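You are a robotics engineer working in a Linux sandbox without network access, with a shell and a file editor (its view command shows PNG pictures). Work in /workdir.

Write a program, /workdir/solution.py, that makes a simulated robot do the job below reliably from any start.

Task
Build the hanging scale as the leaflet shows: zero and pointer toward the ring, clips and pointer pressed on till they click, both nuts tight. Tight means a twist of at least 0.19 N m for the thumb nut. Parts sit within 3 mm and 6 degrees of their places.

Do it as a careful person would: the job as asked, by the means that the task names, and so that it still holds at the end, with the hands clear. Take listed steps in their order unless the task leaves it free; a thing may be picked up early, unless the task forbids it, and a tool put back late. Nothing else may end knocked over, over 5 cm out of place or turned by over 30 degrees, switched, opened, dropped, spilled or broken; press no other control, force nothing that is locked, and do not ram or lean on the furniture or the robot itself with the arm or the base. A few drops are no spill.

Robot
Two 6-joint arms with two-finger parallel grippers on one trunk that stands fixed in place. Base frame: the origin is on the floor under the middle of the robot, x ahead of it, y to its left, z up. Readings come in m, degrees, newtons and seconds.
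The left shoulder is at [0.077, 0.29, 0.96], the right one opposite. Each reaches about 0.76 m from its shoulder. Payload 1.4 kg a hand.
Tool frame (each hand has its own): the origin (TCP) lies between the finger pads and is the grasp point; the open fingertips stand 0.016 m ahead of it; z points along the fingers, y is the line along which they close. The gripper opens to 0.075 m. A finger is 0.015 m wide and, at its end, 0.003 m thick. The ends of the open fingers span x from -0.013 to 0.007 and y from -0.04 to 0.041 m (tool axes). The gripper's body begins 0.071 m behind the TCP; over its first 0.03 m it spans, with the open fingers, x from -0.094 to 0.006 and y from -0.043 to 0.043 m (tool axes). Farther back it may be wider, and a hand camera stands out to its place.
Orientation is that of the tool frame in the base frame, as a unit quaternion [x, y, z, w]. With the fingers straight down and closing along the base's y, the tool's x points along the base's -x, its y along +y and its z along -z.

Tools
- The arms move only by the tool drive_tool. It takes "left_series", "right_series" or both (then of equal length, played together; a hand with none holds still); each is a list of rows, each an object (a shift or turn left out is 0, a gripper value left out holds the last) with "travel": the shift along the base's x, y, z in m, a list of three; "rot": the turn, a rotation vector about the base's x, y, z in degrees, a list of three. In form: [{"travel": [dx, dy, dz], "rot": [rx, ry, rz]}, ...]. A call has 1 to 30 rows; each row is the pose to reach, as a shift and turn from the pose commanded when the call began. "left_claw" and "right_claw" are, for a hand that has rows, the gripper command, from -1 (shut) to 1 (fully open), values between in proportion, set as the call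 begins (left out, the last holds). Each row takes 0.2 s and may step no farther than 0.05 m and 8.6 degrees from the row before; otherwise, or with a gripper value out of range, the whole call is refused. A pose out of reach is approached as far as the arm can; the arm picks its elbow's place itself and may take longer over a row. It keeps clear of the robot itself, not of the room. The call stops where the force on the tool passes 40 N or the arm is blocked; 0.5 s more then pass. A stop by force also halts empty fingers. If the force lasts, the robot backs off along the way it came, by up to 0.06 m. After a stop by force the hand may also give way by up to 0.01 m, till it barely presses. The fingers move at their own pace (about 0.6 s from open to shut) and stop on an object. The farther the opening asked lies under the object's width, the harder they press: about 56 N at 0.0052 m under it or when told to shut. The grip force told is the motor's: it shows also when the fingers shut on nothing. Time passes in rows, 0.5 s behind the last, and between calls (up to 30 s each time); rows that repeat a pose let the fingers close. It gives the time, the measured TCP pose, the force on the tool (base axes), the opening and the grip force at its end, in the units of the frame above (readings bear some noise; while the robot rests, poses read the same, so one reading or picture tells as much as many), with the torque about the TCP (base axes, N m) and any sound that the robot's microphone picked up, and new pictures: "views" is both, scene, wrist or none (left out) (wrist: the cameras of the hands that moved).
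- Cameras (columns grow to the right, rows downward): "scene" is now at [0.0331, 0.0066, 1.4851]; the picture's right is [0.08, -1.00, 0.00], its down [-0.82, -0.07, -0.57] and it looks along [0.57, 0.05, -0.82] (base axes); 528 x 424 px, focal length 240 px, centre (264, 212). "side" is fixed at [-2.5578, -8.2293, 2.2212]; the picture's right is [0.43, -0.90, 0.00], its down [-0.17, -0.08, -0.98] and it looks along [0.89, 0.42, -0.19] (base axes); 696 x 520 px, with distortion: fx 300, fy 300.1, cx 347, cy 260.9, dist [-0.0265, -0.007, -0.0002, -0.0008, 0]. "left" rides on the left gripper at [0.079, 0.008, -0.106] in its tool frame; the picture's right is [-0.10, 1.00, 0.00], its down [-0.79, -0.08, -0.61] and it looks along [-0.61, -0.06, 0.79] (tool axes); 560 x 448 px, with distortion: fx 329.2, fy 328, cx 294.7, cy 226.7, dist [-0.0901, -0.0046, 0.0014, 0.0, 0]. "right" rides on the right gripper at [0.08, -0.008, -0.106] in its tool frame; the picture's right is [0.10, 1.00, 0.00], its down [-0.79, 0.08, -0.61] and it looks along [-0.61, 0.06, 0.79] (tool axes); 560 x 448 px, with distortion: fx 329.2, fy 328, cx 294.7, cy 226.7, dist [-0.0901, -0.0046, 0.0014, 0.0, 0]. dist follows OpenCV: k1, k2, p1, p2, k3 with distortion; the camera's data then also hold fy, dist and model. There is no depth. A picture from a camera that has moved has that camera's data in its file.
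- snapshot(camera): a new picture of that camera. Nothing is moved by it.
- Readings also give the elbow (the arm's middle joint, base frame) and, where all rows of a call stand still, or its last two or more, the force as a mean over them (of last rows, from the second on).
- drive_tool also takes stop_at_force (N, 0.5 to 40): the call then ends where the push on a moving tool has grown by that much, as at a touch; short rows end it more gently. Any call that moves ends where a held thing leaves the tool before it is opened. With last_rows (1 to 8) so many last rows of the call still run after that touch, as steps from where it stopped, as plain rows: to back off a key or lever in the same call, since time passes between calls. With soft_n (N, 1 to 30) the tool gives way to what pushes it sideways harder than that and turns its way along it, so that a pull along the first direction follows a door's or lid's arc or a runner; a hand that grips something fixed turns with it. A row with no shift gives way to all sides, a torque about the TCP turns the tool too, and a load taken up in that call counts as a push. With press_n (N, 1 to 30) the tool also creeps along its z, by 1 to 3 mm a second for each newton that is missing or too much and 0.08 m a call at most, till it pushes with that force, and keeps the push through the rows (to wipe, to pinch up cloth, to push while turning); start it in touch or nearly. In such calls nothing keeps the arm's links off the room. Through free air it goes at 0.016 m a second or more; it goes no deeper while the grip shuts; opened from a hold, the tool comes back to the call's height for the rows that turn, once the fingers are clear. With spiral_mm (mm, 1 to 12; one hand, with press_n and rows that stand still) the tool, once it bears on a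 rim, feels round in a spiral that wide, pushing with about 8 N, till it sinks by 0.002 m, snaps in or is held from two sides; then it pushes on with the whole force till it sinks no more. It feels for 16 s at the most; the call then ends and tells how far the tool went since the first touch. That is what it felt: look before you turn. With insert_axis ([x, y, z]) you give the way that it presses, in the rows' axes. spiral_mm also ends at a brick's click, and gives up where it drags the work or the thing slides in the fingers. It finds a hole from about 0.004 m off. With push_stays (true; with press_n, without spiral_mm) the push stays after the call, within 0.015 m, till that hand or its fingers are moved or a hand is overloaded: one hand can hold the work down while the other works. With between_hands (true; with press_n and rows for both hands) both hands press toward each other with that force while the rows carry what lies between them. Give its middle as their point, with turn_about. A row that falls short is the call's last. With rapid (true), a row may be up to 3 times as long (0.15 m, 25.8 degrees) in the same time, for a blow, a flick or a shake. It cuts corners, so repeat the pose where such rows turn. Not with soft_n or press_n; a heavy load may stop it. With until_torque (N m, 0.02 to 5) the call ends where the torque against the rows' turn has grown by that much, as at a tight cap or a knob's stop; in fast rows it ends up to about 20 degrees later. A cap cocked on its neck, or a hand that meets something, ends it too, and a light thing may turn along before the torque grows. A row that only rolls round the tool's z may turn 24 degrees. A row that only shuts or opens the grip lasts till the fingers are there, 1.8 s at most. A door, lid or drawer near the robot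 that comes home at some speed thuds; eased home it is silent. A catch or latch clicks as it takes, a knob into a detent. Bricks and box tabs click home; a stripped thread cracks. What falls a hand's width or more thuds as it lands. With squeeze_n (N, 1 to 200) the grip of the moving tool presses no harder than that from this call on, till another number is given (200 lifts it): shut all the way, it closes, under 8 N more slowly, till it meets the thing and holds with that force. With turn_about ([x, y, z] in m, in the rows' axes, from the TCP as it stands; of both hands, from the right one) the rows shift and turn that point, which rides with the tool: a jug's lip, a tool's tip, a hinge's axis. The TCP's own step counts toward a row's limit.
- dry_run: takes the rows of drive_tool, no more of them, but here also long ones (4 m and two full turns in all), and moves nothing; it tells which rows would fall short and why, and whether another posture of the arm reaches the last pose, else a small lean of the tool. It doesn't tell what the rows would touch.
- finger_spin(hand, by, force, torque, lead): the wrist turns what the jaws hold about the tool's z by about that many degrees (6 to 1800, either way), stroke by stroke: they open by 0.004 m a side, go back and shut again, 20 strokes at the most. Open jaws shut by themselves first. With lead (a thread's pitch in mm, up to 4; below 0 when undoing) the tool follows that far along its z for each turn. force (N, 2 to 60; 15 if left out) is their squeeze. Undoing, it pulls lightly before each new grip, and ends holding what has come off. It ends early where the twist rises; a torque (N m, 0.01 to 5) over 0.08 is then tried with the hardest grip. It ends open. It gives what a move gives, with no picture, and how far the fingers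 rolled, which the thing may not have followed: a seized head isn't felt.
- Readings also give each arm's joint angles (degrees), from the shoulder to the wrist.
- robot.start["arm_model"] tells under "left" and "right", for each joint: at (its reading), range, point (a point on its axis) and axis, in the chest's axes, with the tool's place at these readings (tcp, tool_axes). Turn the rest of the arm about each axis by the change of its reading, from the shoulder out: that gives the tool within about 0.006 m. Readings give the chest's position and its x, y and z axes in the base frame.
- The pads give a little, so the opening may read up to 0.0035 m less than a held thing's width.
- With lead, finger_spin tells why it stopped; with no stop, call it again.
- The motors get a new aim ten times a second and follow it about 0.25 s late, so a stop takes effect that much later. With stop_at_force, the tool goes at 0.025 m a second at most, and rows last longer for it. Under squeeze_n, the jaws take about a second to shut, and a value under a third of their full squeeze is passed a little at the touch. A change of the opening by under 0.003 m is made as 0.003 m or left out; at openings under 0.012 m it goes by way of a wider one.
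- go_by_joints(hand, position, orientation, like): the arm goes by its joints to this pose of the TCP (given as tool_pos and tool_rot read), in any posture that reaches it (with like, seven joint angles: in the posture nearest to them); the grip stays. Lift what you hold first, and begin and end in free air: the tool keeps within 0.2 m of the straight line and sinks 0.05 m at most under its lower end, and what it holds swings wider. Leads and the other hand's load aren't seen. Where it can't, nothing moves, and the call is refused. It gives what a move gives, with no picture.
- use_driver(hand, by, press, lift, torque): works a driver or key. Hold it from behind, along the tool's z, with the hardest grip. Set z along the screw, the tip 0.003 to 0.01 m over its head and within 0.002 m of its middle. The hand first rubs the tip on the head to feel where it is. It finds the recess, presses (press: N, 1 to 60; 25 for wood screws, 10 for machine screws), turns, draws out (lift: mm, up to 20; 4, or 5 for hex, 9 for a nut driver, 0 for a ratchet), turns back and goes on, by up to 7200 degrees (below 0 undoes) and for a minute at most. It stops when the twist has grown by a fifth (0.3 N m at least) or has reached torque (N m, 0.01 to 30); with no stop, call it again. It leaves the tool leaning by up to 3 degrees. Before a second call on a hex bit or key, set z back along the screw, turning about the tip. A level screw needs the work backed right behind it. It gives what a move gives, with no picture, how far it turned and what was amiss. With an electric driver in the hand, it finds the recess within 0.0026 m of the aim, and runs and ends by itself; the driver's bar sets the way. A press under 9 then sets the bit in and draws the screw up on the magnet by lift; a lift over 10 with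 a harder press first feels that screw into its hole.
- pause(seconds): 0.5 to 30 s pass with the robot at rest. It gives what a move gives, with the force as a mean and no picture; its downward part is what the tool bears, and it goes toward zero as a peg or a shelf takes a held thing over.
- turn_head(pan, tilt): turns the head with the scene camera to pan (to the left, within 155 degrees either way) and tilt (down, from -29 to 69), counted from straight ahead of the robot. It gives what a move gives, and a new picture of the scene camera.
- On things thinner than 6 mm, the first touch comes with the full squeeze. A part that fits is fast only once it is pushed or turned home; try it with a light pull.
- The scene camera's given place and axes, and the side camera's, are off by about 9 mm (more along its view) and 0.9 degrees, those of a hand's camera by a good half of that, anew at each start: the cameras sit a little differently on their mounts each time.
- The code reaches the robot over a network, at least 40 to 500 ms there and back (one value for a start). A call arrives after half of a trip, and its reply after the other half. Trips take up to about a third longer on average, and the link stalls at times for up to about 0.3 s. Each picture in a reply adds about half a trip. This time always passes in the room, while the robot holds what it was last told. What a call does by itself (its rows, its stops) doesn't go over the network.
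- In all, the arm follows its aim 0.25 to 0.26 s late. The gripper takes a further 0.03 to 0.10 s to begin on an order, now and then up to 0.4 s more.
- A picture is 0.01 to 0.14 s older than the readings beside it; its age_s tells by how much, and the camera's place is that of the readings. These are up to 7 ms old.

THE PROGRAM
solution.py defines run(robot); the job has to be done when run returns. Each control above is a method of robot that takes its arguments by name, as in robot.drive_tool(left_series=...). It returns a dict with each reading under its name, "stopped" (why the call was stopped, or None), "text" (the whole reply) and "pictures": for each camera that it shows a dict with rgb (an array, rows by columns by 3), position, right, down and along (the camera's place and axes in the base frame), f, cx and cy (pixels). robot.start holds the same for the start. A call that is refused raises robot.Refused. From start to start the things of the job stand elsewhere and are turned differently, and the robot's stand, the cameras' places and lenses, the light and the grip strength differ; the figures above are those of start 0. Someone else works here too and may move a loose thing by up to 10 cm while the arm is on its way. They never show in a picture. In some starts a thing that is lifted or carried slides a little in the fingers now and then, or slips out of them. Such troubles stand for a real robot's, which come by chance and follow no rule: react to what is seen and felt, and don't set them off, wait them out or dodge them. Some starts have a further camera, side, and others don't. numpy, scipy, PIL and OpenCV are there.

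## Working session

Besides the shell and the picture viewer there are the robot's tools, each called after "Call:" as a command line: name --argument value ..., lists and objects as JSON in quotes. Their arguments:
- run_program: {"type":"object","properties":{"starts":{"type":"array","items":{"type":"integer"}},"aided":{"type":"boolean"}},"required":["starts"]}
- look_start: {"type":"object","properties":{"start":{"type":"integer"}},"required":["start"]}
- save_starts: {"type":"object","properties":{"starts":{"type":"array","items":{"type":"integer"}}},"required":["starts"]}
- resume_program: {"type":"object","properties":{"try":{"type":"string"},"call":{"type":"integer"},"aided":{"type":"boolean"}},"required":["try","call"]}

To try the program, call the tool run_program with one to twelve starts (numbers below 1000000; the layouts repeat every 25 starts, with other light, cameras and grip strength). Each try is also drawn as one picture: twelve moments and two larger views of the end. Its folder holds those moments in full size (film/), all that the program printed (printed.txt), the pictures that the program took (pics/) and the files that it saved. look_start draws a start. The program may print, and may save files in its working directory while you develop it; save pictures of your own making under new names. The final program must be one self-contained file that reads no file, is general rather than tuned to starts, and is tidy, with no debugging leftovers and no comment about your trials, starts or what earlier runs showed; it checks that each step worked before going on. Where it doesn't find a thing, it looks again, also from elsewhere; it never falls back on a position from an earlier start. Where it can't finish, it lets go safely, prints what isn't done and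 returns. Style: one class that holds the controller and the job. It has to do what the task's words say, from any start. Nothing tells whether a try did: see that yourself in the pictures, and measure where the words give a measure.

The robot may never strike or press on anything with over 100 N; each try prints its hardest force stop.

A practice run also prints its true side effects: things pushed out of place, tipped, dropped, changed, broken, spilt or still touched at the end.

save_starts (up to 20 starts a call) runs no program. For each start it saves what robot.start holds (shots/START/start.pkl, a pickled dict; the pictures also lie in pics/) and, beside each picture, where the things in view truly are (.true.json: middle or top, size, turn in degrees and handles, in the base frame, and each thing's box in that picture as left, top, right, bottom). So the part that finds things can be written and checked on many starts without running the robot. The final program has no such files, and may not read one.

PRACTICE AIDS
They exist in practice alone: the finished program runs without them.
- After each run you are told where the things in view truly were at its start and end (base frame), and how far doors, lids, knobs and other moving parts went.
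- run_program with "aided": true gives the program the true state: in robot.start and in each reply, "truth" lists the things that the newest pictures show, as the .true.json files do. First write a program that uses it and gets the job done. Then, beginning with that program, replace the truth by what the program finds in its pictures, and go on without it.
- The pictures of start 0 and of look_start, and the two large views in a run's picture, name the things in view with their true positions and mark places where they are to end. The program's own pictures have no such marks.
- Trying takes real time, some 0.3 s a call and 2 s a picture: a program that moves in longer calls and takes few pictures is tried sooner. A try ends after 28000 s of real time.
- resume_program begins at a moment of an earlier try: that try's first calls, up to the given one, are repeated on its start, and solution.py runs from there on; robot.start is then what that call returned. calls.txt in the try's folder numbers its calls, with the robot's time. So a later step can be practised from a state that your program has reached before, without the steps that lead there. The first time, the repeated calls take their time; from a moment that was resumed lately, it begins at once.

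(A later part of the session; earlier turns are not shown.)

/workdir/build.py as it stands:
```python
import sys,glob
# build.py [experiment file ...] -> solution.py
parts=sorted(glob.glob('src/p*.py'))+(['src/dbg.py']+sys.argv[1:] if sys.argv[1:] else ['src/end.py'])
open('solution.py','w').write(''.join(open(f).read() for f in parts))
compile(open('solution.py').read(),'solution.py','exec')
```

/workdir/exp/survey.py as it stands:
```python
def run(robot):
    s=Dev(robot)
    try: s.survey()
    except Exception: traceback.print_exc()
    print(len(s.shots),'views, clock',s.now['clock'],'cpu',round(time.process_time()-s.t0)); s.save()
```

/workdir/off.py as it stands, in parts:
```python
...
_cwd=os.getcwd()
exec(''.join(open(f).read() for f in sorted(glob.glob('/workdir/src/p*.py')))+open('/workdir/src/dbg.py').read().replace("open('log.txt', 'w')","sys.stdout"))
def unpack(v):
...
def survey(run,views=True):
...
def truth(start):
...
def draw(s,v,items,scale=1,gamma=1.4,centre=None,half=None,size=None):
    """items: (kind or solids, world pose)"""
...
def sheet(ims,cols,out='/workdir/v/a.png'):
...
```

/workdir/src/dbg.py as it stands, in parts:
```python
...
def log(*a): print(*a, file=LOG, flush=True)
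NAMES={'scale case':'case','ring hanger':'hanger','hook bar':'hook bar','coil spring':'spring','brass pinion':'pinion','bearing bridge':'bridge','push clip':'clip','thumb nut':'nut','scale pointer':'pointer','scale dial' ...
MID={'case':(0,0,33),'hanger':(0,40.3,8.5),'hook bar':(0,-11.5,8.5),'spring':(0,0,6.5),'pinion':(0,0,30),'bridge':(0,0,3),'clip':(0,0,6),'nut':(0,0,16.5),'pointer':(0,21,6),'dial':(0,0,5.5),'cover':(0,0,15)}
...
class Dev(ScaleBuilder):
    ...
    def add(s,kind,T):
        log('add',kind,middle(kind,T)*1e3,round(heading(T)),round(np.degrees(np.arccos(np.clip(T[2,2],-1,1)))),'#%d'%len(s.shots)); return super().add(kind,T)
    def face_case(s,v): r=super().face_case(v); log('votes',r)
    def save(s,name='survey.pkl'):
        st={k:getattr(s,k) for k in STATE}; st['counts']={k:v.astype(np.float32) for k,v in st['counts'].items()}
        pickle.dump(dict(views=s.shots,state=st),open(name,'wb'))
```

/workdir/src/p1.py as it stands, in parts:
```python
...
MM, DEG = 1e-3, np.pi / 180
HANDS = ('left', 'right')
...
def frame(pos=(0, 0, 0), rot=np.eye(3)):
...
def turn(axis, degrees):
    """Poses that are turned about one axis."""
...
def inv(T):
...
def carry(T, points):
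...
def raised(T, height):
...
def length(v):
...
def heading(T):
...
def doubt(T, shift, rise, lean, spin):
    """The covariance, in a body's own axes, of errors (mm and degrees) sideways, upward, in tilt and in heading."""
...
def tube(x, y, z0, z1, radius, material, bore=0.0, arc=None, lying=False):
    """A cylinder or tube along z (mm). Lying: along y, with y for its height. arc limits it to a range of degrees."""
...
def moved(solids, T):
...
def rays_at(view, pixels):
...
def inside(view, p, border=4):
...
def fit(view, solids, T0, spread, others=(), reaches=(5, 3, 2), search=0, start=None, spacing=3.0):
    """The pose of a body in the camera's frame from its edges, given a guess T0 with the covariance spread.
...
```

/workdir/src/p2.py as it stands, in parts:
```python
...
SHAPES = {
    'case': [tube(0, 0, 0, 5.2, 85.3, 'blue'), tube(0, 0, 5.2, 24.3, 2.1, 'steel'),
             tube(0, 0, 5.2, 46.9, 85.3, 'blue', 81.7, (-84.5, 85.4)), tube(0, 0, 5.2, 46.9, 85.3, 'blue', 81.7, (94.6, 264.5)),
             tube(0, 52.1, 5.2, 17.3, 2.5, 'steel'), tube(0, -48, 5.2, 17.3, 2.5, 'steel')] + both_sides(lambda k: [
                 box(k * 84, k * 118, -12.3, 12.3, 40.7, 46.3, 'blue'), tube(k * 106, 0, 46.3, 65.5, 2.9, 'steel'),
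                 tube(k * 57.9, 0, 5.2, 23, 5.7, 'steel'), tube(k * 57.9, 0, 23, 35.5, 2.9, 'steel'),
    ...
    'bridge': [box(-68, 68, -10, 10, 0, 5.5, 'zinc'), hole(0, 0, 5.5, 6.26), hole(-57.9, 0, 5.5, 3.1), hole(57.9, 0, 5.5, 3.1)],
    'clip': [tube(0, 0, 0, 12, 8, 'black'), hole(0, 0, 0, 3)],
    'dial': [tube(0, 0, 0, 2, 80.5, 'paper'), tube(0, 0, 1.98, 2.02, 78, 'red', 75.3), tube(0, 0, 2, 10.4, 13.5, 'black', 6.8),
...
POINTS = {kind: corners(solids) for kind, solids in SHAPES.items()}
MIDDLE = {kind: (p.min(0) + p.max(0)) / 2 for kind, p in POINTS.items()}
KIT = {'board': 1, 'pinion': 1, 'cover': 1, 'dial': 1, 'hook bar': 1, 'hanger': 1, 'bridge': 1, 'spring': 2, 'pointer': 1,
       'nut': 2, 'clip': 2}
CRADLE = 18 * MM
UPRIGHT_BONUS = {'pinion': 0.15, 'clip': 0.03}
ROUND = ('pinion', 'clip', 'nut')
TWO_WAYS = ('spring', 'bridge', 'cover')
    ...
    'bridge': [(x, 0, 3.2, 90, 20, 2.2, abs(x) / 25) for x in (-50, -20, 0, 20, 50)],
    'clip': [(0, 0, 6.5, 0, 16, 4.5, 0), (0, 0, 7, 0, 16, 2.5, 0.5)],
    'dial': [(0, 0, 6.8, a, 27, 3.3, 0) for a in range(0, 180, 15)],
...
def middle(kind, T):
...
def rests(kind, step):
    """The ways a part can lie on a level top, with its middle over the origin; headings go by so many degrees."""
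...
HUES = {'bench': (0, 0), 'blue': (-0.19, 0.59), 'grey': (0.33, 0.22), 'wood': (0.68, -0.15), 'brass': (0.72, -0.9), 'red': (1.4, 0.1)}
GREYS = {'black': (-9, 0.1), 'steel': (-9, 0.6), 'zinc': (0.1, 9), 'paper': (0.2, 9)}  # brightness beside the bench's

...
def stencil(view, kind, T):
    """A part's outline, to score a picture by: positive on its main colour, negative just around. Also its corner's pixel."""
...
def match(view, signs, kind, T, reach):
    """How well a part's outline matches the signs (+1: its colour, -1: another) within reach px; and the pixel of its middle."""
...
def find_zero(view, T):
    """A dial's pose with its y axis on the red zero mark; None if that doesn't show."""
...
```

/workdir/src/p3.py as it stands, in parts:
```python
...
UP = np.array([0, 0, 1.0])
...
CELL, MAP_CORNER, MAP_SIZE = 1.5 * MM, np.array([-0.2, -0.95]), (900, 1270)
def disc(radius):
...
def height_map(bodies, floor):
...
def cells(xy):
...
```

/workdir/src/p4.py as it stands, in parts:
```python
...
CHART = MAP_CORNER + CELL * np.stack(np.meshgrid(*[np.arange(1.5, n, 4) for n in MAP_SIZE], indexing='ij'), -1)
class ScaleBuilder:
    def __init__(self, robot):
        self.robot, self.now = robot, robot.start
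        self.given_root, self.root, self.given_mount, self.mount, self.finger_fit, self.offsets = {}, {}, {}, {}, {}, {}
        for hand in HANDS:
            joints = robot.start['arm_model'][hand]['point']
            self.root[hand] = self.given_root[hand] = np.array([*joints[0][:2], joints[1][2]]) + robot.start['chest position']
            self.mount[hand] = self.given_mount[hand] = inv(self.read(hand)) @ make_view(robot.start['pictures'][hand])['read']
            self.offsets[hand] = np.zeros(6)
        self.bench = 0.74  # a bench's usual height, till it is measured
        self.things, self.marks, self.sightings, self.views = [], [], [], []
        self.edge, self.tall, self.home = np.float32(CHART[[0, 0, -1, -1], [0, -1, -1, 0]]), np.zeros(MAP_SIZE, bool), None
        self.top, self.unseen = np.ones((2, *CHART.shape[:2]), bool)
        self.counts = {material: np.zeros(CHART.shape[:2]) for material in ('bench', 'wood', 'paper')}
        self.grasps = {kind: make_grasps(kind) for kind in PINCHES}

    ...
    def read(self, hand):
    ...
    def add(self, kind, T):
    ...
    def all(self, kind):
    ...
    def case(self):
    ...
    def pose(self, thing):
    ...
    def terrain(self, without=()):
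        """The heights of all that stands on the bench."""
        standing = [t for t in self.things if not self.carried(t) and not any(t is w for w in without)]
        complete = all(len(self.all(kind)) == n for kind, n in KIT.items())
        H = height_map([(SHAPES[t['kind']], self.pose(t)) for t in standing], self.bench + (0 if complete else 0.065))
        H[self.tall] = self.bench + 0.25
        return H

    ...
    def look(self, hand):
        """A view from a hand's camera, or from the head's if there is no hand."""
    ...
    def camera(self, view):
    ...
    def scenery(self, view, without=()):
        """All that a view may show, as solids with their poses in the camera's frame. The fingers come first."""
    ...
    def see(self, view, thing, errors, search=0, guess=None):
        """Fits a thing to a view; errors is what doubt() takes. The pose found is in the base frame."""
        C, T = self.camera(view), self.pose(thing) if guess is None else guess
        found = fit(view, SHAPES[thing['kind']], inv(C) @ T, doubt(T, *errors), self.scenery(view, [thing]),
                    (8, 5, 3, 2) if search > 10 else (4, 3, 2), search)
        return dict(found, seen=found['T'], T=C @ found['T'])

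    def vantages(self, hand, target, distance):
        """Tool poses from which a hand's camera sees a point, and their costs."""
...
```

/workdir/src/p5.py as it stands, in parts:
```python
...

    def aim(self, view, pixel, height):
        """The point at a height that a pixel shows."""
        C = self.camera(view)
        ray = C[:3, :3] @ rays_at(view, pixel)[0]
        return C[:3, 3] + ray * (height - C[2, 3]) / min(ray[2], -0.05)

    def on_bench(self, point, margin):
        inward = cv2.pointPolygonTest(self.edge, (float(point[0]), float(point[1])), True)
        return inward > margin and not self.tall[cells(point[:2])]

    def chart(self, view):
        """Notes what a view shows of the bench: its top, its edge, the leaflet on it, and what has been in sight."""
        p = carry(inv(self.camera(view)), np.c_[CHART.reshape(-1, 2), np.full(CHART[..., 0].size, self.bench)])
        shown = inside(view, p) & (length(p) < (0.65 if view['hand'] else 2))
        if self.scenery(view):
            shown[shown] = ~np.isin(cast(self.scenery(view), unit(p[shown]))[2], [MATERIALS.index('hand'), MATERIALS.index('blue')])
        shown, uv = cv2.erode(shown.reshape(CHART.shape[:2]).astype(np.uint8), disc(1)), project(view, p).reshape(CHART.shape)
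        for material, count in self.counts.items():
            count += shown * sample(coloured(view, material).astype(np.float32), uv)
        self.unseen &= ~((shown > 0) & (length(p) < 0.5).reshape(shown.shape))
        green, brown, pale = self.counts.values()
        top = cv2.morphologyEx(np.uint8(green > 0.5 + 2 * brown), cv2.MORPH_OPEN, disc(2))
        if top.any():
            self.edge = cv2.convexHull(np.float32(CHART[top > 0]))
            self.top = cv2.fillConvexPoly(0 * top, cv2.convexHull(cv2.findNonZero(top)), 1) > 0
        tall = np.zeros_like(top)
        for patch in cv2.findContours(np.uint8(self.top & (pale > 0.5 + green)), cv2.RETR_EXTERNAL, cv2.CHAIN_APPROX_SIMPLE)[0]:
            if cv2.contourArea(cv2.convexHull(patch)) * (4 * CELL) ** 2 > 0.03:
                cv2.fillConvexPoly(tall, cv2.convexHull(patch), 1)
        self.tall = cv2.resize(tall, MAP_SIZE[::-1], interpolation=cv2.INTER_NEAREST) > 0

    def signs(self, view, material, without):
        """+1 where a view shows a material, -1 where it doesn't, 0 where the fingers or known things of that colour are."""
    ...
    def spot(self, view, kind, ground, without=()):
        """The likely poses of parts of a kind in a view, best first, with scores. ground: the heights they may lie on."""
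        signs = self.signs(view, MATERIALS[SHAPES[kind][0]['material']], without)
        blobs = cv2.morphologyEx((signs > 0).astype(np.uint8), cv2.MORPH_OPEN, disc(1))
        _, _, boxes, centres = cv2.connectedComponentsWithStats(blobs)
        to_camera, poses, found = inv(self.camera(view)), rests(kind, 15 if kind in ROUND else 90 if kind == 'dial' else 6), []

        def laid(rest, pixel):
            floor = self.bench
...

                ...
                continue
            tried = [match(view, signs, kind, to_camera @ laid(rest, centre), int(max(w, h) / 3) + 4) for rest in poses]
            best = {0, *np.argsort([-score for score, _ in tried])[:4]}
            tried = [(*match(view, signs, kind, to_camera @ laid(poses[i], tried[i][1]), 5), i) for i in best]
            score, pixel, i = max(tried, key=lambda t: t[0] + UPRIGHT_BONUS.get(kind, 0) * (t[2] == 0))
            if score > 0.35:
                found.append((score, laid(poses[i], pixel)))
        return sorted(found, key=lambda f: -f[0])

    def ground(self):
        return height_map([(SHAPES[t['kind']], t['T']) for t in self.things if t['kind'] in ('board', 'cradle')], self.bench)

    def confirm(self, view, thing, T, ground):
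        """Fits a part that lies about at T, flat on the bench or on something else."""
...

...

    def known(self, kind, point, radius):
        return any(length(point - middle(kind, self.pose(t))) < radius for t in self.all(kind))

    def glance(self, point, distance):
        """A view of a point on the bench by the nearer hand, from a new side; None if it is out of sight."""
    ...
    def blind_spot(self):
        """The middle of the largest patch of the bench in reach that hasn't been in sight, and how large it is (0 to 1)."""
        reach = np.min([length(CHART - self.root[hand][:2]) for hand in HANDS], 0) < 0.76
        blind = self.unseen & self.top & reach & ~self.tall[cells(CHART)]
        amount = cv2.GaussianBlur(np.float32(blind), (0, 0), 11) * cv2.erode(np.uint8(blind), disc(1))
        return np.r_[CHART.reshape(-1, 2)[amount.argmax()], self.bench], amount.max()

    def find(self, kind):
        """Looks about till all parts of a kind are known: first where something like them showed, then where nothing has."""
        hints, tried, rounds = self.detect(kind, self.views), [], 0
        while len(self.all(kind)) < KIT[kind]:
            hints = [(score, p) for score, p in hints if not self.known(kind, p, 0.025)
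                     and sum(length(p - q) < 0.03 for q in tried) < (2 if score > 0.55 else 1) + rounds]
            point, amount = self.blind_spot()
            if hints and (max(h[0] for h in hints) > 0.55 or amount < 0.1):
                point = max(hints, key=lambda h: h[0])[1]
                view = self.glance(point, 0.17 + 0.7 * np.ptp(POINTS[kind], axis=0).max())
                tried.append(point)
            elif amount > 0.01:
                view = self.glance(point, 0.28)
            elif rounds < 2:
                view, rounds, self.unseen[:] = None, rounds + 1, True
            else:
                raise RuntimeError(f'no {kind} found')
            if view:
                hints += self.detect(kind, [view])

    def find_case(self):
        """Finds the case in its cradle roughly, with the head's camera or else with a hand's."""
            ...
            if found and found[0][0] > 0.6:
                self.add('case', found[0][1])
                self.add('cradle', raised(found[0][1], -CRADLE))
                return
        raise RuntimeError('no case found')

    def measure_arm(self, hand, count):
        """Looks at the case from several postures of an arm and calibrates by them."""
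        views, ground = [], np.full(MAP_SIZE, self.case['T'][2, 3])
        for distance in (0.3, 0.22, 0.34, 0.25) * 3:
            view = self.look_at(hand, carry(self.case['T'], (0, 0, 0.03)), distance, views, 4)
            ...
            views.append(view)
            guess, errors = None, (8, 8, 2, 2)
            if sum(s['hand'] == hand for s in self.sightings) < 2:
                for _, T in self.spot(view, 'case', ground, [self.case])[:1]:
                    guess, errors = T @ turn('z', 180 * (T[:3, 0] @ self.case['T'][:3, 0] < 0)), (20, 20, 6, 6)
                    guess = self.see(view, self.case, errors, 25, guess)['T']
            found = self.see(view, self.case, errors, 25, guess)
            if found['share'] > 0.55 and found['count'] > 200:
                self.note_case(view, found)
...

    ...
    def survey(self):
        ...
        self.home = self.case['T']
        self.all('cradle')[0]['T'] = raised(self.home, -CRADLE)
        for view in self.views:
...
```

View /workdir/v/a.png

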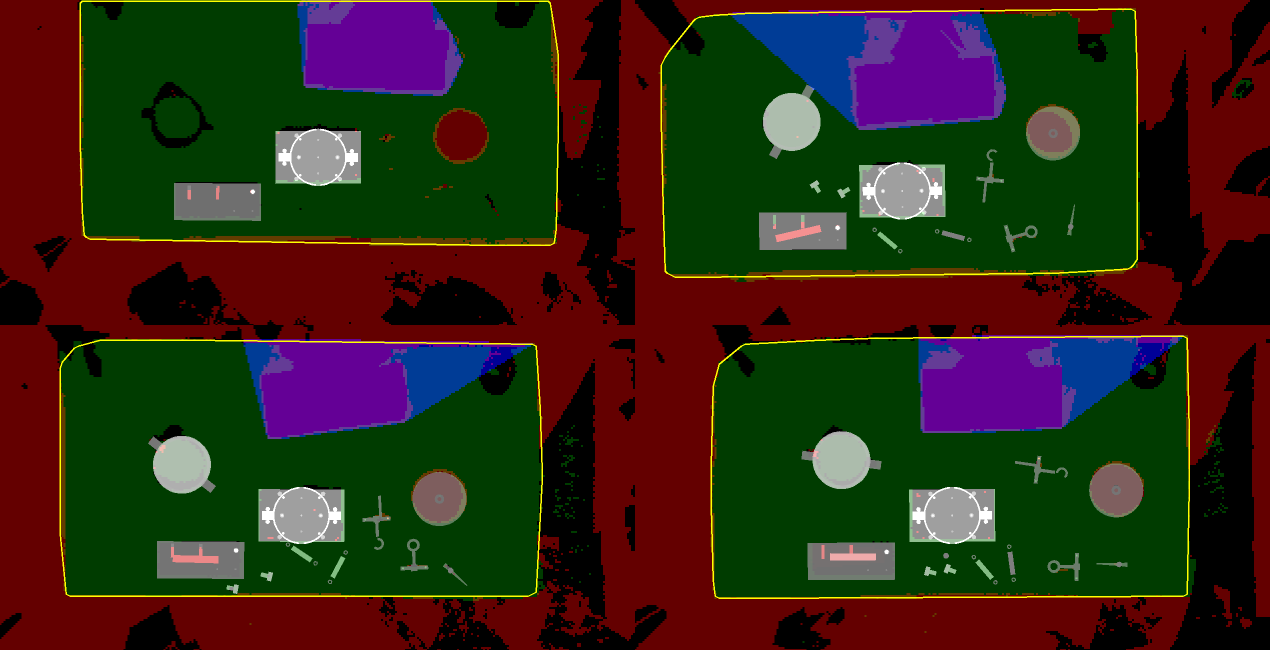

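View /workdir/v/b.png

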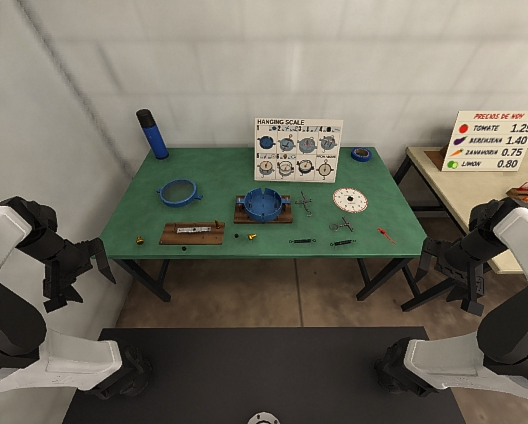

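```bash
cd /workdir && python - <<'E'
p='/workdir/src/p5.py'; t=open(p).read()
t=t.replace("np.uint8(green > 0.5 + 2 * brown)","np.uint8(green > 0.5 + 2 * (brown + pale))")
t=t.replace("""        tall = np.zeros_like(top)
        for patch in cv2.findContours(np.uint8(self.top & (pale > 0.5 + green)), cv2.RETR_EXTERNAL, cv2.CHAIN_APPROX_SIMPLE)[0]:
""","""        tall, white = 0 * top, cv2.morphologyEx(np.uint8(self.top & (pale > 0.5 + green)), cv2.MORPH_CLOSE, disc(2))
        for patch in cv2.findContours(cv2.morphologyEx(white, cv2.MORPH_OPEN, disc(4)), cv2.RETR_EXTERNAL, cv2.CHAIN_APPROX_SIMPLE)[0]:
""")
t=t.replace('''"""The likely poses of parts of a kind in a view, best first, with scores. ground: the heights they may lie on."""''','''"""Likely parts of a kind in a view, best first: a score and possible poses. ground: the heights they may lie on."""''')
t=t.replace("""            best = {0, *np.argsort([-score for score, _ in tried])[:4]}
            tried = [(*match(view, signs, kind, to_camera @ laid(poses[i], tried[i][1]), 5), i) for i in best]
            score, pixel, i = max(tried, key=lambda t: t[0] + UPRIGHT_BONUS.get(kind, 0) * (t[2] == 0))
            if score > 0.35:
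                found.append((score, laid(poses[i], pixel)))
""","""            best = {*np.argsort([-score for score, _ in tried])[:4], *((0, 1) if kind in ROUND else ())}
            tried = sorted(((*match(view, signs, kind, to_camera @ laid(poses[i], tried[i][1]), 5), i) for i in best), key=lambda t: -t[0])
            if tried[0][0] > 0.35:
                near = [t for t in tried if t[0] > tried[0][0] - 0.2] if kind in ROUND else tried[:1]
                found.append((tried[0][0], [laid(poses[i], pixel) for _, pixel, i in near]))
""")
a=t.index("    def confirm("); b=t.index("    def known(")
t=t[:a]+'''    def confirm(self, view, thing, poses, ground):
        """The best fit of a part that lies about in one of these poses, flat on the bench or on something else."""
        kind, fits = thing['kind'], []
        for T in poses:
            heights = ground[cells(carry(T, MIDDLE[kind] + 1.3 * (POINTS[kind] - MIDDLE[kind]))[:, :2])]
            fits.append(self.see(view, thing, (4, 2, 1.5, 5) if np.ptp(heights) < MM else (5, 5, 12, 8), 6, T))
        found = max(fits, key=lambda found: found['count'] * (2 - 1 / max(found['share'], 0.1)) + 5 * (found['T'][2, 2] > 0.9))
        if kind == 'dial':
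            zero = find_zero(view, found['seen'])
            return dict(found, share=0) if zero is None else self.see(view, thing, (1, 1, 0.5, 3), 0, self.camera(view) @ zero)
        return found

    def detect(self, kind, views):
        """Adds the missing parts of a kind that the views show clearly. Gives the places that are worth a closer look."""
        ground, sure, hints = self.ground(), [], []
        for age, view in enumerate(views[::-1]):
            for score, poses in self.spot(view, kind, ground):
                place = middle(kind, poses[0])
                hints.append((score, place))
                near = kind not in ROUND or length(place - self.camera(view)[:3, 3]) < 0.3
                if score > 0.6 and near and not any(length(place - middle(kind, T)) < 0.012 for _, T in sure):
                    found = self.confirm(view, dict(kind=kind), poses, ground)
                    if found['share'] > 0.5 and score + found['share'] > 1.35:
                        sure.append((score + found['share'] - 0.005 * age, found['T']))
        for _, T in sorted(sure, key=lambda f: -f[0]):
            if len(self.all(kind)) < KIT[kind] and not self.known(kind, middle(kind, T), 0.016):
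                self.add(kind, T)
        return hints

'''+t[b:]
t=t.replace("0.17 + 0.7 * np.ptp(POINTS[kind], axis=0).max())","0.2 + 0.5 * np.ptp(POINTS[kind], axis=0).max())")
t=t.replace("""                self.add('case', found[0][1])
                self.add('cradle', raised(found[0][1], -CRADLE))
""","""                self.add('case', found[0][1][0])
                self.add('cradle', None)['seat'] = frame(-CRADLE * UP)
""")
t=t.replace("""            guess, errors = None, (8, 8, 2, 2)
            if sum(s['hand'] == hand for s in self.sightings) < 2:
                for _, T in self.spot(view, 'case', ground, [self.case])[:1]:
                    guess, errors = T @ turn('z', 180 * (T[:3, 0] @ self.case['T'][:3, 0] < 0)), (20, 20, 6, 6)
                    guess = self.see(view, self.case, errors, 25, guess)['T']
            found = self.see(view, self.case, errors, 25, guess)
""","""            found = self.see(view, self.case, (8, 8, 2, 2), 25)
            for spin in (0, 7, -7, 0) if sum(s['hand'] == hand for s in self.sightings) < 2 else ():
                again = self.see(view, self.case, (25, 25, 6, 8), 60, found['T'] @ turn('z', spin))
                found = max(found, again, key=lambda found: found['share'])
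""").replace("        views, ground = [], np.full(MAP_SIZE, self.case['T'][2, 3])\n","        views = []\n")
t=t.replace("self.all('cradle')[0]['T'] = raised(self.home, -CRADLE)","self.all('cradle')[0].update(T=raised(self.home, -CRADLE), seat=None)")
t=t.replace("(SHAPES[t['kind']], t['T']) for t in self.things if t['kind'] in ('board', 'cradle')","(SHAPES[t['kind']], self.pose(t)) for t in self.things if t['kind'] in ('board', 'cradle')")
open(p,'w').write(t)
p='/workdir/src/p2.py'; t=open(p).read()
t=t.replace("UPRIGHT_BONUS = {'pinion': 0.15, 'clip': 0.03}\n","")
open(p,'w').write(t)
p='/workdir/src/p4.py'; t=open(p).read()
t=t.replace("""        complete = all(len(self.all(kind)) == n for kind, n in KIT.items())
        H = height_map([(SHAPES[t['kind']], self.pose(t)) for t in standing], self.bench + (0 if complete else 0.065))
""","""        unknown = max([0] + [POINTS[kind][:, 2].max() + 0.008 for kind, n in KIT.items() if len(self.all(kind)) < n])
        H = height_map([(SHAPES[t['kind']], self.pose(t)) for t in standing], self.bench + unknown)
""")
t=t.replace('''        C, T = self.camera(view), self.pose(thing) if guess is None else guess
        found = fit(view, SHAPES[thing['kind']], inv(C) @ T, doubt(T, *errors), self.scenery(view, [thing]),
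                    (8, 5, 3, 2) if search > 10 else (4, 3, 2), search)
''','''        C, T = self.camera(view), self.pose(thing) if guess is None else guess
        seated = [t for t in self.things if t['seat'] is not None] if thing['kind'] == 'case' else []
        solids = SHAPES[thing['kind']] + [s for t in seated for s in moved(SHAPES[t['kind']], t['seat'])]
        found = fit(view, solids, inv(C) @ T, doubt(T, *errors), self.scenery(view, [thing] + seated),
                    (8, 5, 3, 2) if search > 10 else (4, 3, 2), search)
''')
open(p,'w').write(t)
p='/workdir/src/dbg.py'; t=open(p).read()
t=t.replace("        log('add',kind,","        if T is not None: log('add',kind,").replace("'#%d'%len(s.shots)); return super().add(kind,T)","'#%d'%len(s.shots))\n        return super().add(kind,T)")
open(p,'w').write(t)
E
cat > /tmp/a.py <<'E'
exec(open('/workdir/off.py').read())
ims=[]
for r,P in (('015_start23',[(.516,.355,.746),(.371,.381,.746)]),('015_start21',[(.404,.355,.754),(.459,.177,.746)]),('015_start4',[(.456,.018,.746)])):
    s=survey(r); s.things=[t for t in s.things if t['kind']!='clip']; g=s.ground()
    for p in P:
        n=0; out=[]
        for v in s.views[3:]:
            c=carry(inv(s.camera(v)),p)
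            if inside(v,c,20) and length(c)<.31 and n<6:
                sp=[(sc,T) for sc,T in s.spot(v,'clip',g) if length(middle('clip',T[0])-p)<.02]
                if not sp: continue
                sc,T=sp[0]; f=s.confirm(v,dict(kind='clip'),T,g); n+=1
                out.append((v['n'],round(length(c),2),round(sc,2),round(f['share'],2),round(f['T'][2,2])))
                ims.append(draw(s,v,[('clip',f['T'])],gamma=2,half=28,size=160))
        ims+=[ims[0]*0]*(6-n); print(r,p,np.array(out).tolist())
sheet(ims,12)
s=survey('015_start14'); g=s.ground()
for n in (69,41,23,71,24,55):
    v=s.views[n]; sp=s.spot(v,'cover',g); f=s.confirm(v,dict(kind='cover'),sp[0][1],g) if sp else None
    print(n,sp and (round(sp[0][0],2),round(f['share'],2),round(heading(f['T']))))
E
python /tmp/a.py
```

```text
015_start23 (0.516, 0.355, 0.746) [[29.0, 0.25, 0.85, 0.61, 1.0], [42.0, 0.3, 0.94, 0.77, 1.0], [64.0, 0.22, 0.92, 0.66, 1.0], [68.0, 0.22, 0.93, 0.7, 1.0]]
015_start23 (0.371, 0.381, 0.746) [[29.0, 0.27, 0.93, 0.82, -1.0], [42.0, 0.3, 0.93, 0.65, 1.0], [53.0, 0.31, 0.94, 0.74, 1.0]]
015_start21 (0.404, 0.355, 0.754) [[39.0, 0.28, 0.79, 0.52, 0.0], [42.0, 0.27, 0.8, 0.66, 1.0], [51.0, 0.27, 0.59, 0.76, 1.0], [64.0, 0.3, 0.69, 0.59, 0.0], [78.0, 0.25, 0.7, 0.73, 1.0]]
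015_start21 (0.459, 0.177, 0.746) [[4.0, 0.26, 0.92, 0.55, 0.0], [5.0, 0.25, 0.92, 0.64, 1.0], [6.0, 0.29, 0.91, 0.49, 1.0], [31.0, 0.3, 0.84, 0.6, 0.0], [59.0, 0.28, 0.92, 0.64, 1.0], [62.0, 0.26, 0.9, 0.7, 1.0]]
015_start4 (0.456, 0.018, 0.746) [[3.0, 0.31, 0.95, 0.71, 1.0], [7.0, 0.23, 0.9, 0.6, 1.0], [8.0, 0.28, 0.88, 0.68, 0.0], [9.0, 0.31, 0.9, 0.68, 1.0], [10.0, 0.22, 0.89, 0.58, 1.0], [12.0, 0.28, 0.88, 0.57, 1.0]]
69 []
41 []
23 []
71 []
24 []
55 []
```

View /workdir/v/a.png

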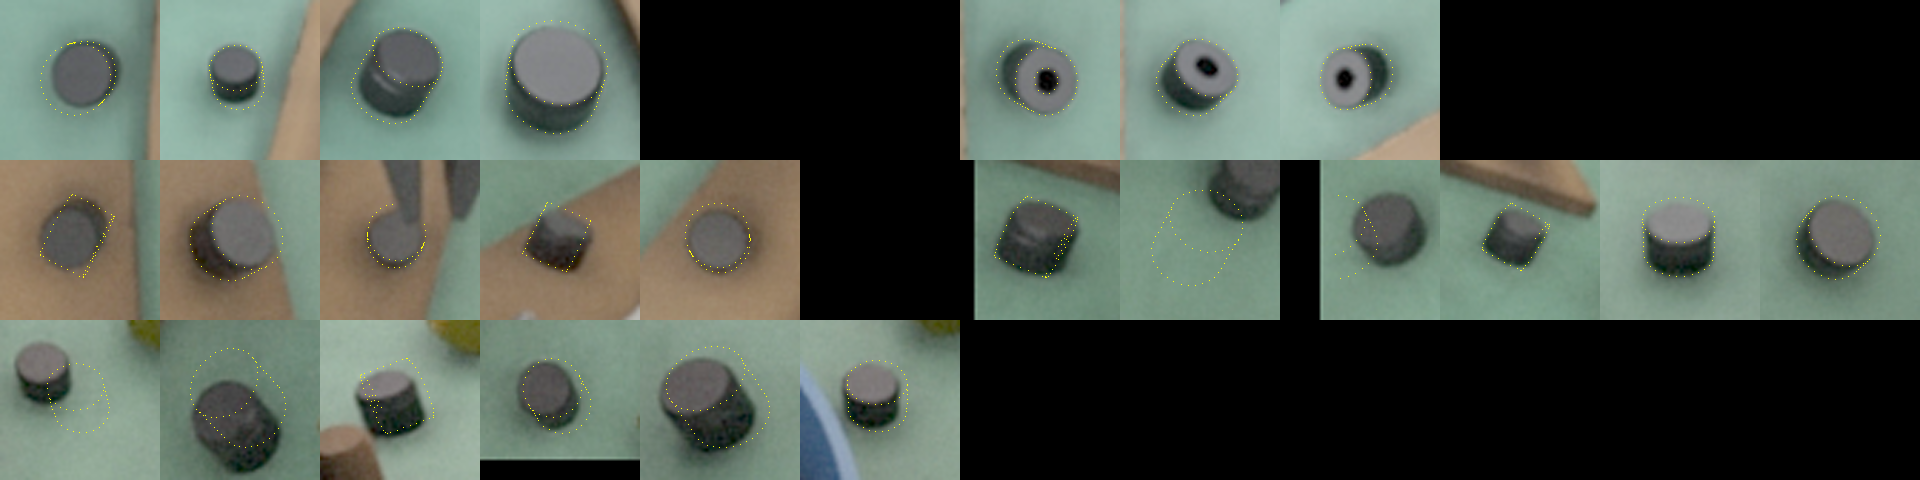

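```bash
cd /workdir && cat > /tmp/a.py <<'E'
exec(open('/workdir/off.py').read())
s=survey('015_start14'); g=s.ground(); v=s.views[23]
sg=s.signs(v,'blue',()); T=frame((.782,.417,s.bench))@turn('z',77); print(s.on_bench(T[:3,3],0), match(v,sg,'cover',inv(s.camera(v))@T,30))
w,c=stencil(v,'cover',inv(s.camera(v))@T); print(w.shape,c,(w>0).sum(), cv2.connectedComponentsWithStats(np.uint8(sg>0))[2][:8])
cv2.imwrite('v/a.png',np.uint8(sg*100+128))
# clip size
D=[]
for r,P in (('015_start23',[(.516,.355,.746)]),('015_start21',[(.459,.177,.746)]),('015_start4',[(.456,.018,.746)])):
    s=survey(r); s.things=[t for t in s.things if t['kind']!='clip']; g=s.ground()
    for p in P:
        for v in s.views[3:]:
            c=carry(inv(s.camera(v)),p)
            if inside(v,c,30) and length(c)<.235:
                sp=[(sc,T) for sc,T in s.spot(v,'clip',g) if length(middle('clip',T[0])-p)<.02]
                if sp and sp[0][0]>.8: D.append((s,v,frame(middle('clip',sp[0][1][0])*(1,1,0)+s.bench*UP)))
print(len(D))
for r in (7,7.25,7.5,7.75,8):
    row=[]
    for h in (10.5,11,11.5,12,12.5):
        SHAPES['clip']=[tube(0,0,0,h,r,'black')]; row.append(np.mean([s.see(v,dict(kind='clip'),(4,1,.5,5),5,T)['share'] for s,v,T in D]))
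    print(r,np.array(row))
E
python /tmp/a.py
```

```text
True (0.9294812083244324, array([312.08, 121.58]))
(215, 193) [215  -4] 9208 [[     0      0    560    448 237734]
 [   224      5    178    197   9744]
 [   510     33      8      6     12]
 [   498     32     62     90   3329]
 [   495     40     14     20     36]
 [   296    182      8      6     24]
 [    67    384      1      1      1]]
9
7 [0.54 0.59 0.66 0.68 0.66]
7.25 [0.62 0.78 0.81 0.79 0.7 ]
7.5 [0.9  0.9  0.87 0.74 0.69]
7.75 [0.91 0.9  0.78 0.68 0.68]
8 [0.86 0.73 0.6  0.56 0.57]
```

```bash
cd /workdir && sed -i "s/'clip': \[tube(0, 0, 0, 12, 8, 'black')/'clip': [tube(0, 0, 0, 11.2, 7.6, 'black')/; s/'clip': \[(0, 0, 6.5, 0, 16, 4.5, 0), (0, 0, 7, 0, 16, 2.5, 0.5)\]/'clip': [(0, 0, 6, 0, 15.2, 4, 0), (0, 0, 6.5, 0, 15.2, 2.5, 0.5)]/" src/p2.py && cat > /tmp/a.py <<'E'
exec(open('/workdir/off.py').read())
s=survey('015_start14'); g=s.ground(); v=s.views[23]
P=rests('cover',6); print(P[0],MIDDLE['cover'])
print(s.aim(v,(312,121),s.bench+.015), s.bench, g[500,500], s.spot(v,'cover',g))
T=frame(s.aim(v,(312,100),s.bench+.015)*(1,1,0)+s.bench*UP)@P[13]; sg=s.signs(v,'blue',())
print([match(v,sg,'cover',inv(s.camera(v))@T,r) for r in (69,5)])
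E
python /tmp/a.py
```

```text
[[1. 0. 0. 0.]
 [0. 1. 0. 0.]
 [0. 0. 1. 0.]
 [0. 0. 0. 1.]] [0.   0.   0.01]
[0.78 0.42 0.75] 0.7392300997612826 0.7392301 []
[(0.6623766422271729, array([311., 132.])), (0.16075395047664642, array([317., 105.]))]
```

```bash
cd /workdir && python - <<'E'
p='/workdir/src/p5.py'; t=open(p).read()
a=t.index("            tried = [match(view, signs, kind, to_camera @ laid(rest, centre)"); b=t.index("        return sorted(found, key=lambda f: -f[0])")
t=t[:a]+'''            tried, size = [(0, centre, i) for i in range(len(poses))], max(w, h)
            for part, keep in ((3, len(poses) if size > 100 else 6), (8, 4), (20, 4)):
                tried = [(*match(view, signs, kind, to_camera @ laid(poses[i], pixel), size // part + 4), i) for _, pixel, i in tried]
                tried.sort(key=lambda t: -t[0])
                tried = [t for n, t in enumerate(tried) if n < keep or kind in ROUND and t[2] < 2]
            if tried[0][0] > 0.35:
                near = [t for t in tried if t[0] > tried[0][0] - 0.2] if kind in ROUND else tried[:1]
                found.append((tried[0][0], [laid(poses[i], pixel) for _, pixel, i in near]))
'''+t[b:]
open(p,'w').write(t)
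E
cat > det.py <<'E'
exec(open('/workdir/off.py').read())
runs=sys.argv[1:] or ['013_start0','013_start5']+['014_start%d'%k for k in(1,2,3,9,17,18,21,22)]
for r in runs:
    s=survey(r); st=int(r.split('start')[1]); TT=truth(st)
    s.things=s.things[:1]; s.add('cradle',raised(s.case['T'],-.018)); t0=time.time()
    V=s.views[2:10] if r<'015' else s.views[3:28]
    for v in V: s.chart(v)
    out=[]
    for k,n in KIT.items():
        t1=time.time(); h=s.detect(k,V); A=s.all(k)
        if len(A)<n: out.append('MISSING '+k+str(sorted([round(x[0],2) for x in h if not s.known(k,x[1],.025)])[::-1][:3]))
        for a in A:
            c=[t for t in TT if NAMES.get(t['name'])==k]
            if not c: continue
            m=carry(a['T'],np.array(MID[k])*MM); t=min(c,key=lambda t:length(m-t['centre'])); e=(m-t['centre'])*1e3
            dy=(heading(a['T'])-t['yaw']+180)%360-180
            if k in TWO_WAYS: dy=(dy+90)%180-90
            if length(e)>12 or k in ROUND or abs(dy)>3: out.append('%s %.0f/%.0f %s'%(k,length(e[:2]),e[2],'t%.0f'%np.degrees(np.arccos(a['T'][2,2])) if k in ROUND else '%.0f'%dy))
    print(r,round(time.time()-t0),'s:',', '.join(out))
E
python det.py 015_start14 015_start23 014_start9 014_start17 014_start18 014_start22 013_start0
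```

```text
015_start14 48 s: pinion 5/-3 t1, cover 24/-1 1, bridge 9/-9 -4, MISSING nut[0.86, 0.85, 0.84], nut 1/-2 t92, MISSING clip[0.97, 0.89, 0.82], clip 1/-1 t0
015_start23 73 s: MISSING pinion[0.88, 0.86, 0.85], spring 13/-0 0, MISSING nut[0.82, 0.81, 0.8], nut 5/-1 t91, MISSING clip[0.97, 0.94, 0.94]
014_start9 19 s: MISSING pinion[0.86, 0.84, 0.83], MISSING hanger[0.61, 0.58, 0.45], spring 12/0 -1, MISSING nut[0.83, 0.8, 0.63], nut 4/-1 t89, MISSING clip[0.92, 0.85, 0.72]
014_start17 25 s: MISSING pinion[0.87, 0.84, 0.81], MISSING nut[0.96, 0.85, 0.82], MISSING clip[0.9, 0.75, 0.71]
014_start18 17 s: MISSING pinion[0.88, 0.53, 0.5], MISSING nut[0.93, 0.79, 0.79], MISSING clip[0.82, 0.55, 0.51]
014_start22 16 s: MISSING pinion[0.84, 0.8, 0.69], MISSING cover[0.71, 0.47, 0.42], MISSING hook bar[0.6, 0.54, 0.47], MISSING nut[0.79, 0.78, 0.77], MISSING clip[0.87, 0.85, 0.82]
013_start0 26 s: MISSING board[0.66, 0.65, 0.4], MISSING pinion[0.93, 0.76, 0.74], MISSING cover[0.55, 0.52, 0.45], MISSING bridge[0.8], spring 29/-1 7, MISSING pointer[], MISSING nut[0.82, 0.8, 0.74], MISSING clip[0.98, 0.68, 0.6]
```

```bash
cd /workdir && python - <<'E'
p='/workdir/src/p5.py'; t=open(p).read()
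a=t.index("    def aim("); b=t.index("    def on_bench")
t=t[:a]+t[b:]
a=t.index("        to_camera, poses, found = inv(self.camera(view)), rests"); b=t.index("    def ground(")
t=t[:a]+'''        C, poses, found = self.camera(view), rests(kind, 15 if kind in ROUND else 90 if kind == 'dial' else 7.5), []
        to_camera = inv(C)

        def laid(i, pixel, floor):
            ray = C[:3, :3] @ rays_at(view, pixel)[0]
            point = C[:3, 3] + ray * (floor + middle(kind, poses[i])[2] - C[2, 3]) / min(ray[2], -0.05)
            return frame((*point[:2], floor)) @ poses[i]

        def support(i, pixel, floor):
            for _ in range(2):
                floor = np.percentile(ground[cells(carry(laid(i, pixel, floor), (POINTS[kind] + MIDDLE[kind]) / 2)[:, :2])], 70)
            return floor

        for (_, _, w, h, area), centre in zip(boxes[1:], centres[1:]):
            if area < 30:
                continue
            floor = support(0, centre, self.bench)
            place = middle(kind, laid(0, centre, floor))
            if view['hand'] and length(place - C[:3, 3]) > 0.6 or not self.on_bench(place, -0.012):
                continue
            if not 0.4 < area / max((stencil(view, kind, to_camera @ laid(0, centre, floor))[0] > 0).sum(), 1) < 4:
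                continue
            tried, size = [(0, centre, i) for i in range(len(poses))], max(w, h)
            for part, keep in ((3, 12 if size > 100 else 6), (8, 4), (20, 4)):
                tried = [(*match(view, signs, kind, to_camera @ laid(i, pixel, floor), size // part + 4), i) for _, pixel, i in tried]
                tried.sort(key=lambda t: -t[0])
                tried = [t for n, t in enumerate(tried) if n < keep or kind in ROUND and t[2] < 2]
            if tried[0][0] > 0.4:
                near = [t for t in tried if t[0] > tried[0][0] - 0.2] if kind in ROUND else tried[:1]
                found.append((tried[0][0], [laid(i, pixel, support(i, pixel, floor)) for _, pixel, i in near]))
        return sorted(found, key=lambda f: -f[0])

'''+t[b:]
a=t.index("    def detect("); b=t.index("    def known(")
t=t[:a]+'''    def detect(self, kind, view):
        """Adds the missing parts of a kind that a view shows clearly. Gives the places that are worth a closer look."""
        ground, hints = self.ground(), []
        for score, poses in self.spot(view, kind, ground):
            place = middle(kind, poses[0])
            near = kind not in ROUND or length(place - self.camera(view)[:3, 3]) < 0.27
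            if score > 0.62 and near and len(self.all(kind)) < KIT[kind] and not self.known(kind, place, 0.014):
                found = self.confirm(view, dict(kind=kind), poses, ground)
                if found['share'] > 0.5 and score + found['share'] > 1.4:
                    self.add(kind, found['T'])
            hints.append((score, place))
        return hints

'''+t[b:]
a=t.index("    def find(self"); b=t.index("    def find_case(")
t=t[:a]+'''    def find(self, kind):
        """Looks about till all parts of a kind are known: first where something like them showed, then where nothing has."""
        views, hints, tried, rounds = list(self.views), [], [], 0
        while len(self.all(kind)) < KIT[kind]:
            hints = [(score, p) for score, p in hints if not self.known(kind, p, 0.03)
                     and sum(length(p - q) < 0.03 for q in tried) < 1 + (score > 0.7) + rounds]
            (score, hint), (point, amount) = max(hints, key=lambda h: h[0], default=(0, None)), self.blind_spot()
            if score > 0.8 or not views and hints and (score > 0.55 or amount < 0.1):
                views.append(self.glance(hint, 0.2 + 0.5 * np.ptp(POINTS[kind], axis=0).max()))
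                tried.append(hint)
            elif not views and amount > 0.01:
                views.append(self.glance(point, 0.27))
            elif not views and rounds < 2:
                rounds, self.unseen[:] = rounds + 1, True
            elif not views:
                raise RuntimeError(f'no {kind} found')
            view = views.pop() if views else None
            hints += self.detect(kind, view) if view else []

'''+t[b:]
t=t.replace("""        blind = self.unseen & self.top & reach & ~self.tall[cells(CHART)]
""","""        blind = self.unseen & self.top & reach & ~self.tall[cells(CHART)]
""")
t=t.replace("        reach = np.min([length(CHART - self.root[hand][:2]) for hand in HANDS], 0) < 0.76\n","        reach = np.min([length(CHART - self.root[hand][:2]) for hand in HANDS], 0) < 0.77\n")
open(p,'w').write(t)
p='/workdir/src/p2.py'; t=open(p).read()
t=t.replace("'steel': (-9, 0.6)","'steel': (-9, 0.9)")
open(p,'w').write(t)
p='/workdir/src/dbg.py'; t=open(p).read()
t=t.replace("pickle.dump(dict(views=s.shots,state=st),open(name,'wb'))","pickle.dump(dict(views=s.shots,state=st),open(name,'wb'))\n    def mem(s): import resource; return resource.getrusage(0).ru_maxrss//1024")
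open(p,'w').write(t)
E
sed -i "s/round(time.process_time()-s.t0)); s.save()/round(time.process_time()-s.t0),'MB',s.mem()); s.save()/; s/except Exception: traceback.print_exc()/except RuntimeError as e: print(e)/" exp/survey.py; python build.py exp/survey.py
```

```text
(no output)
```

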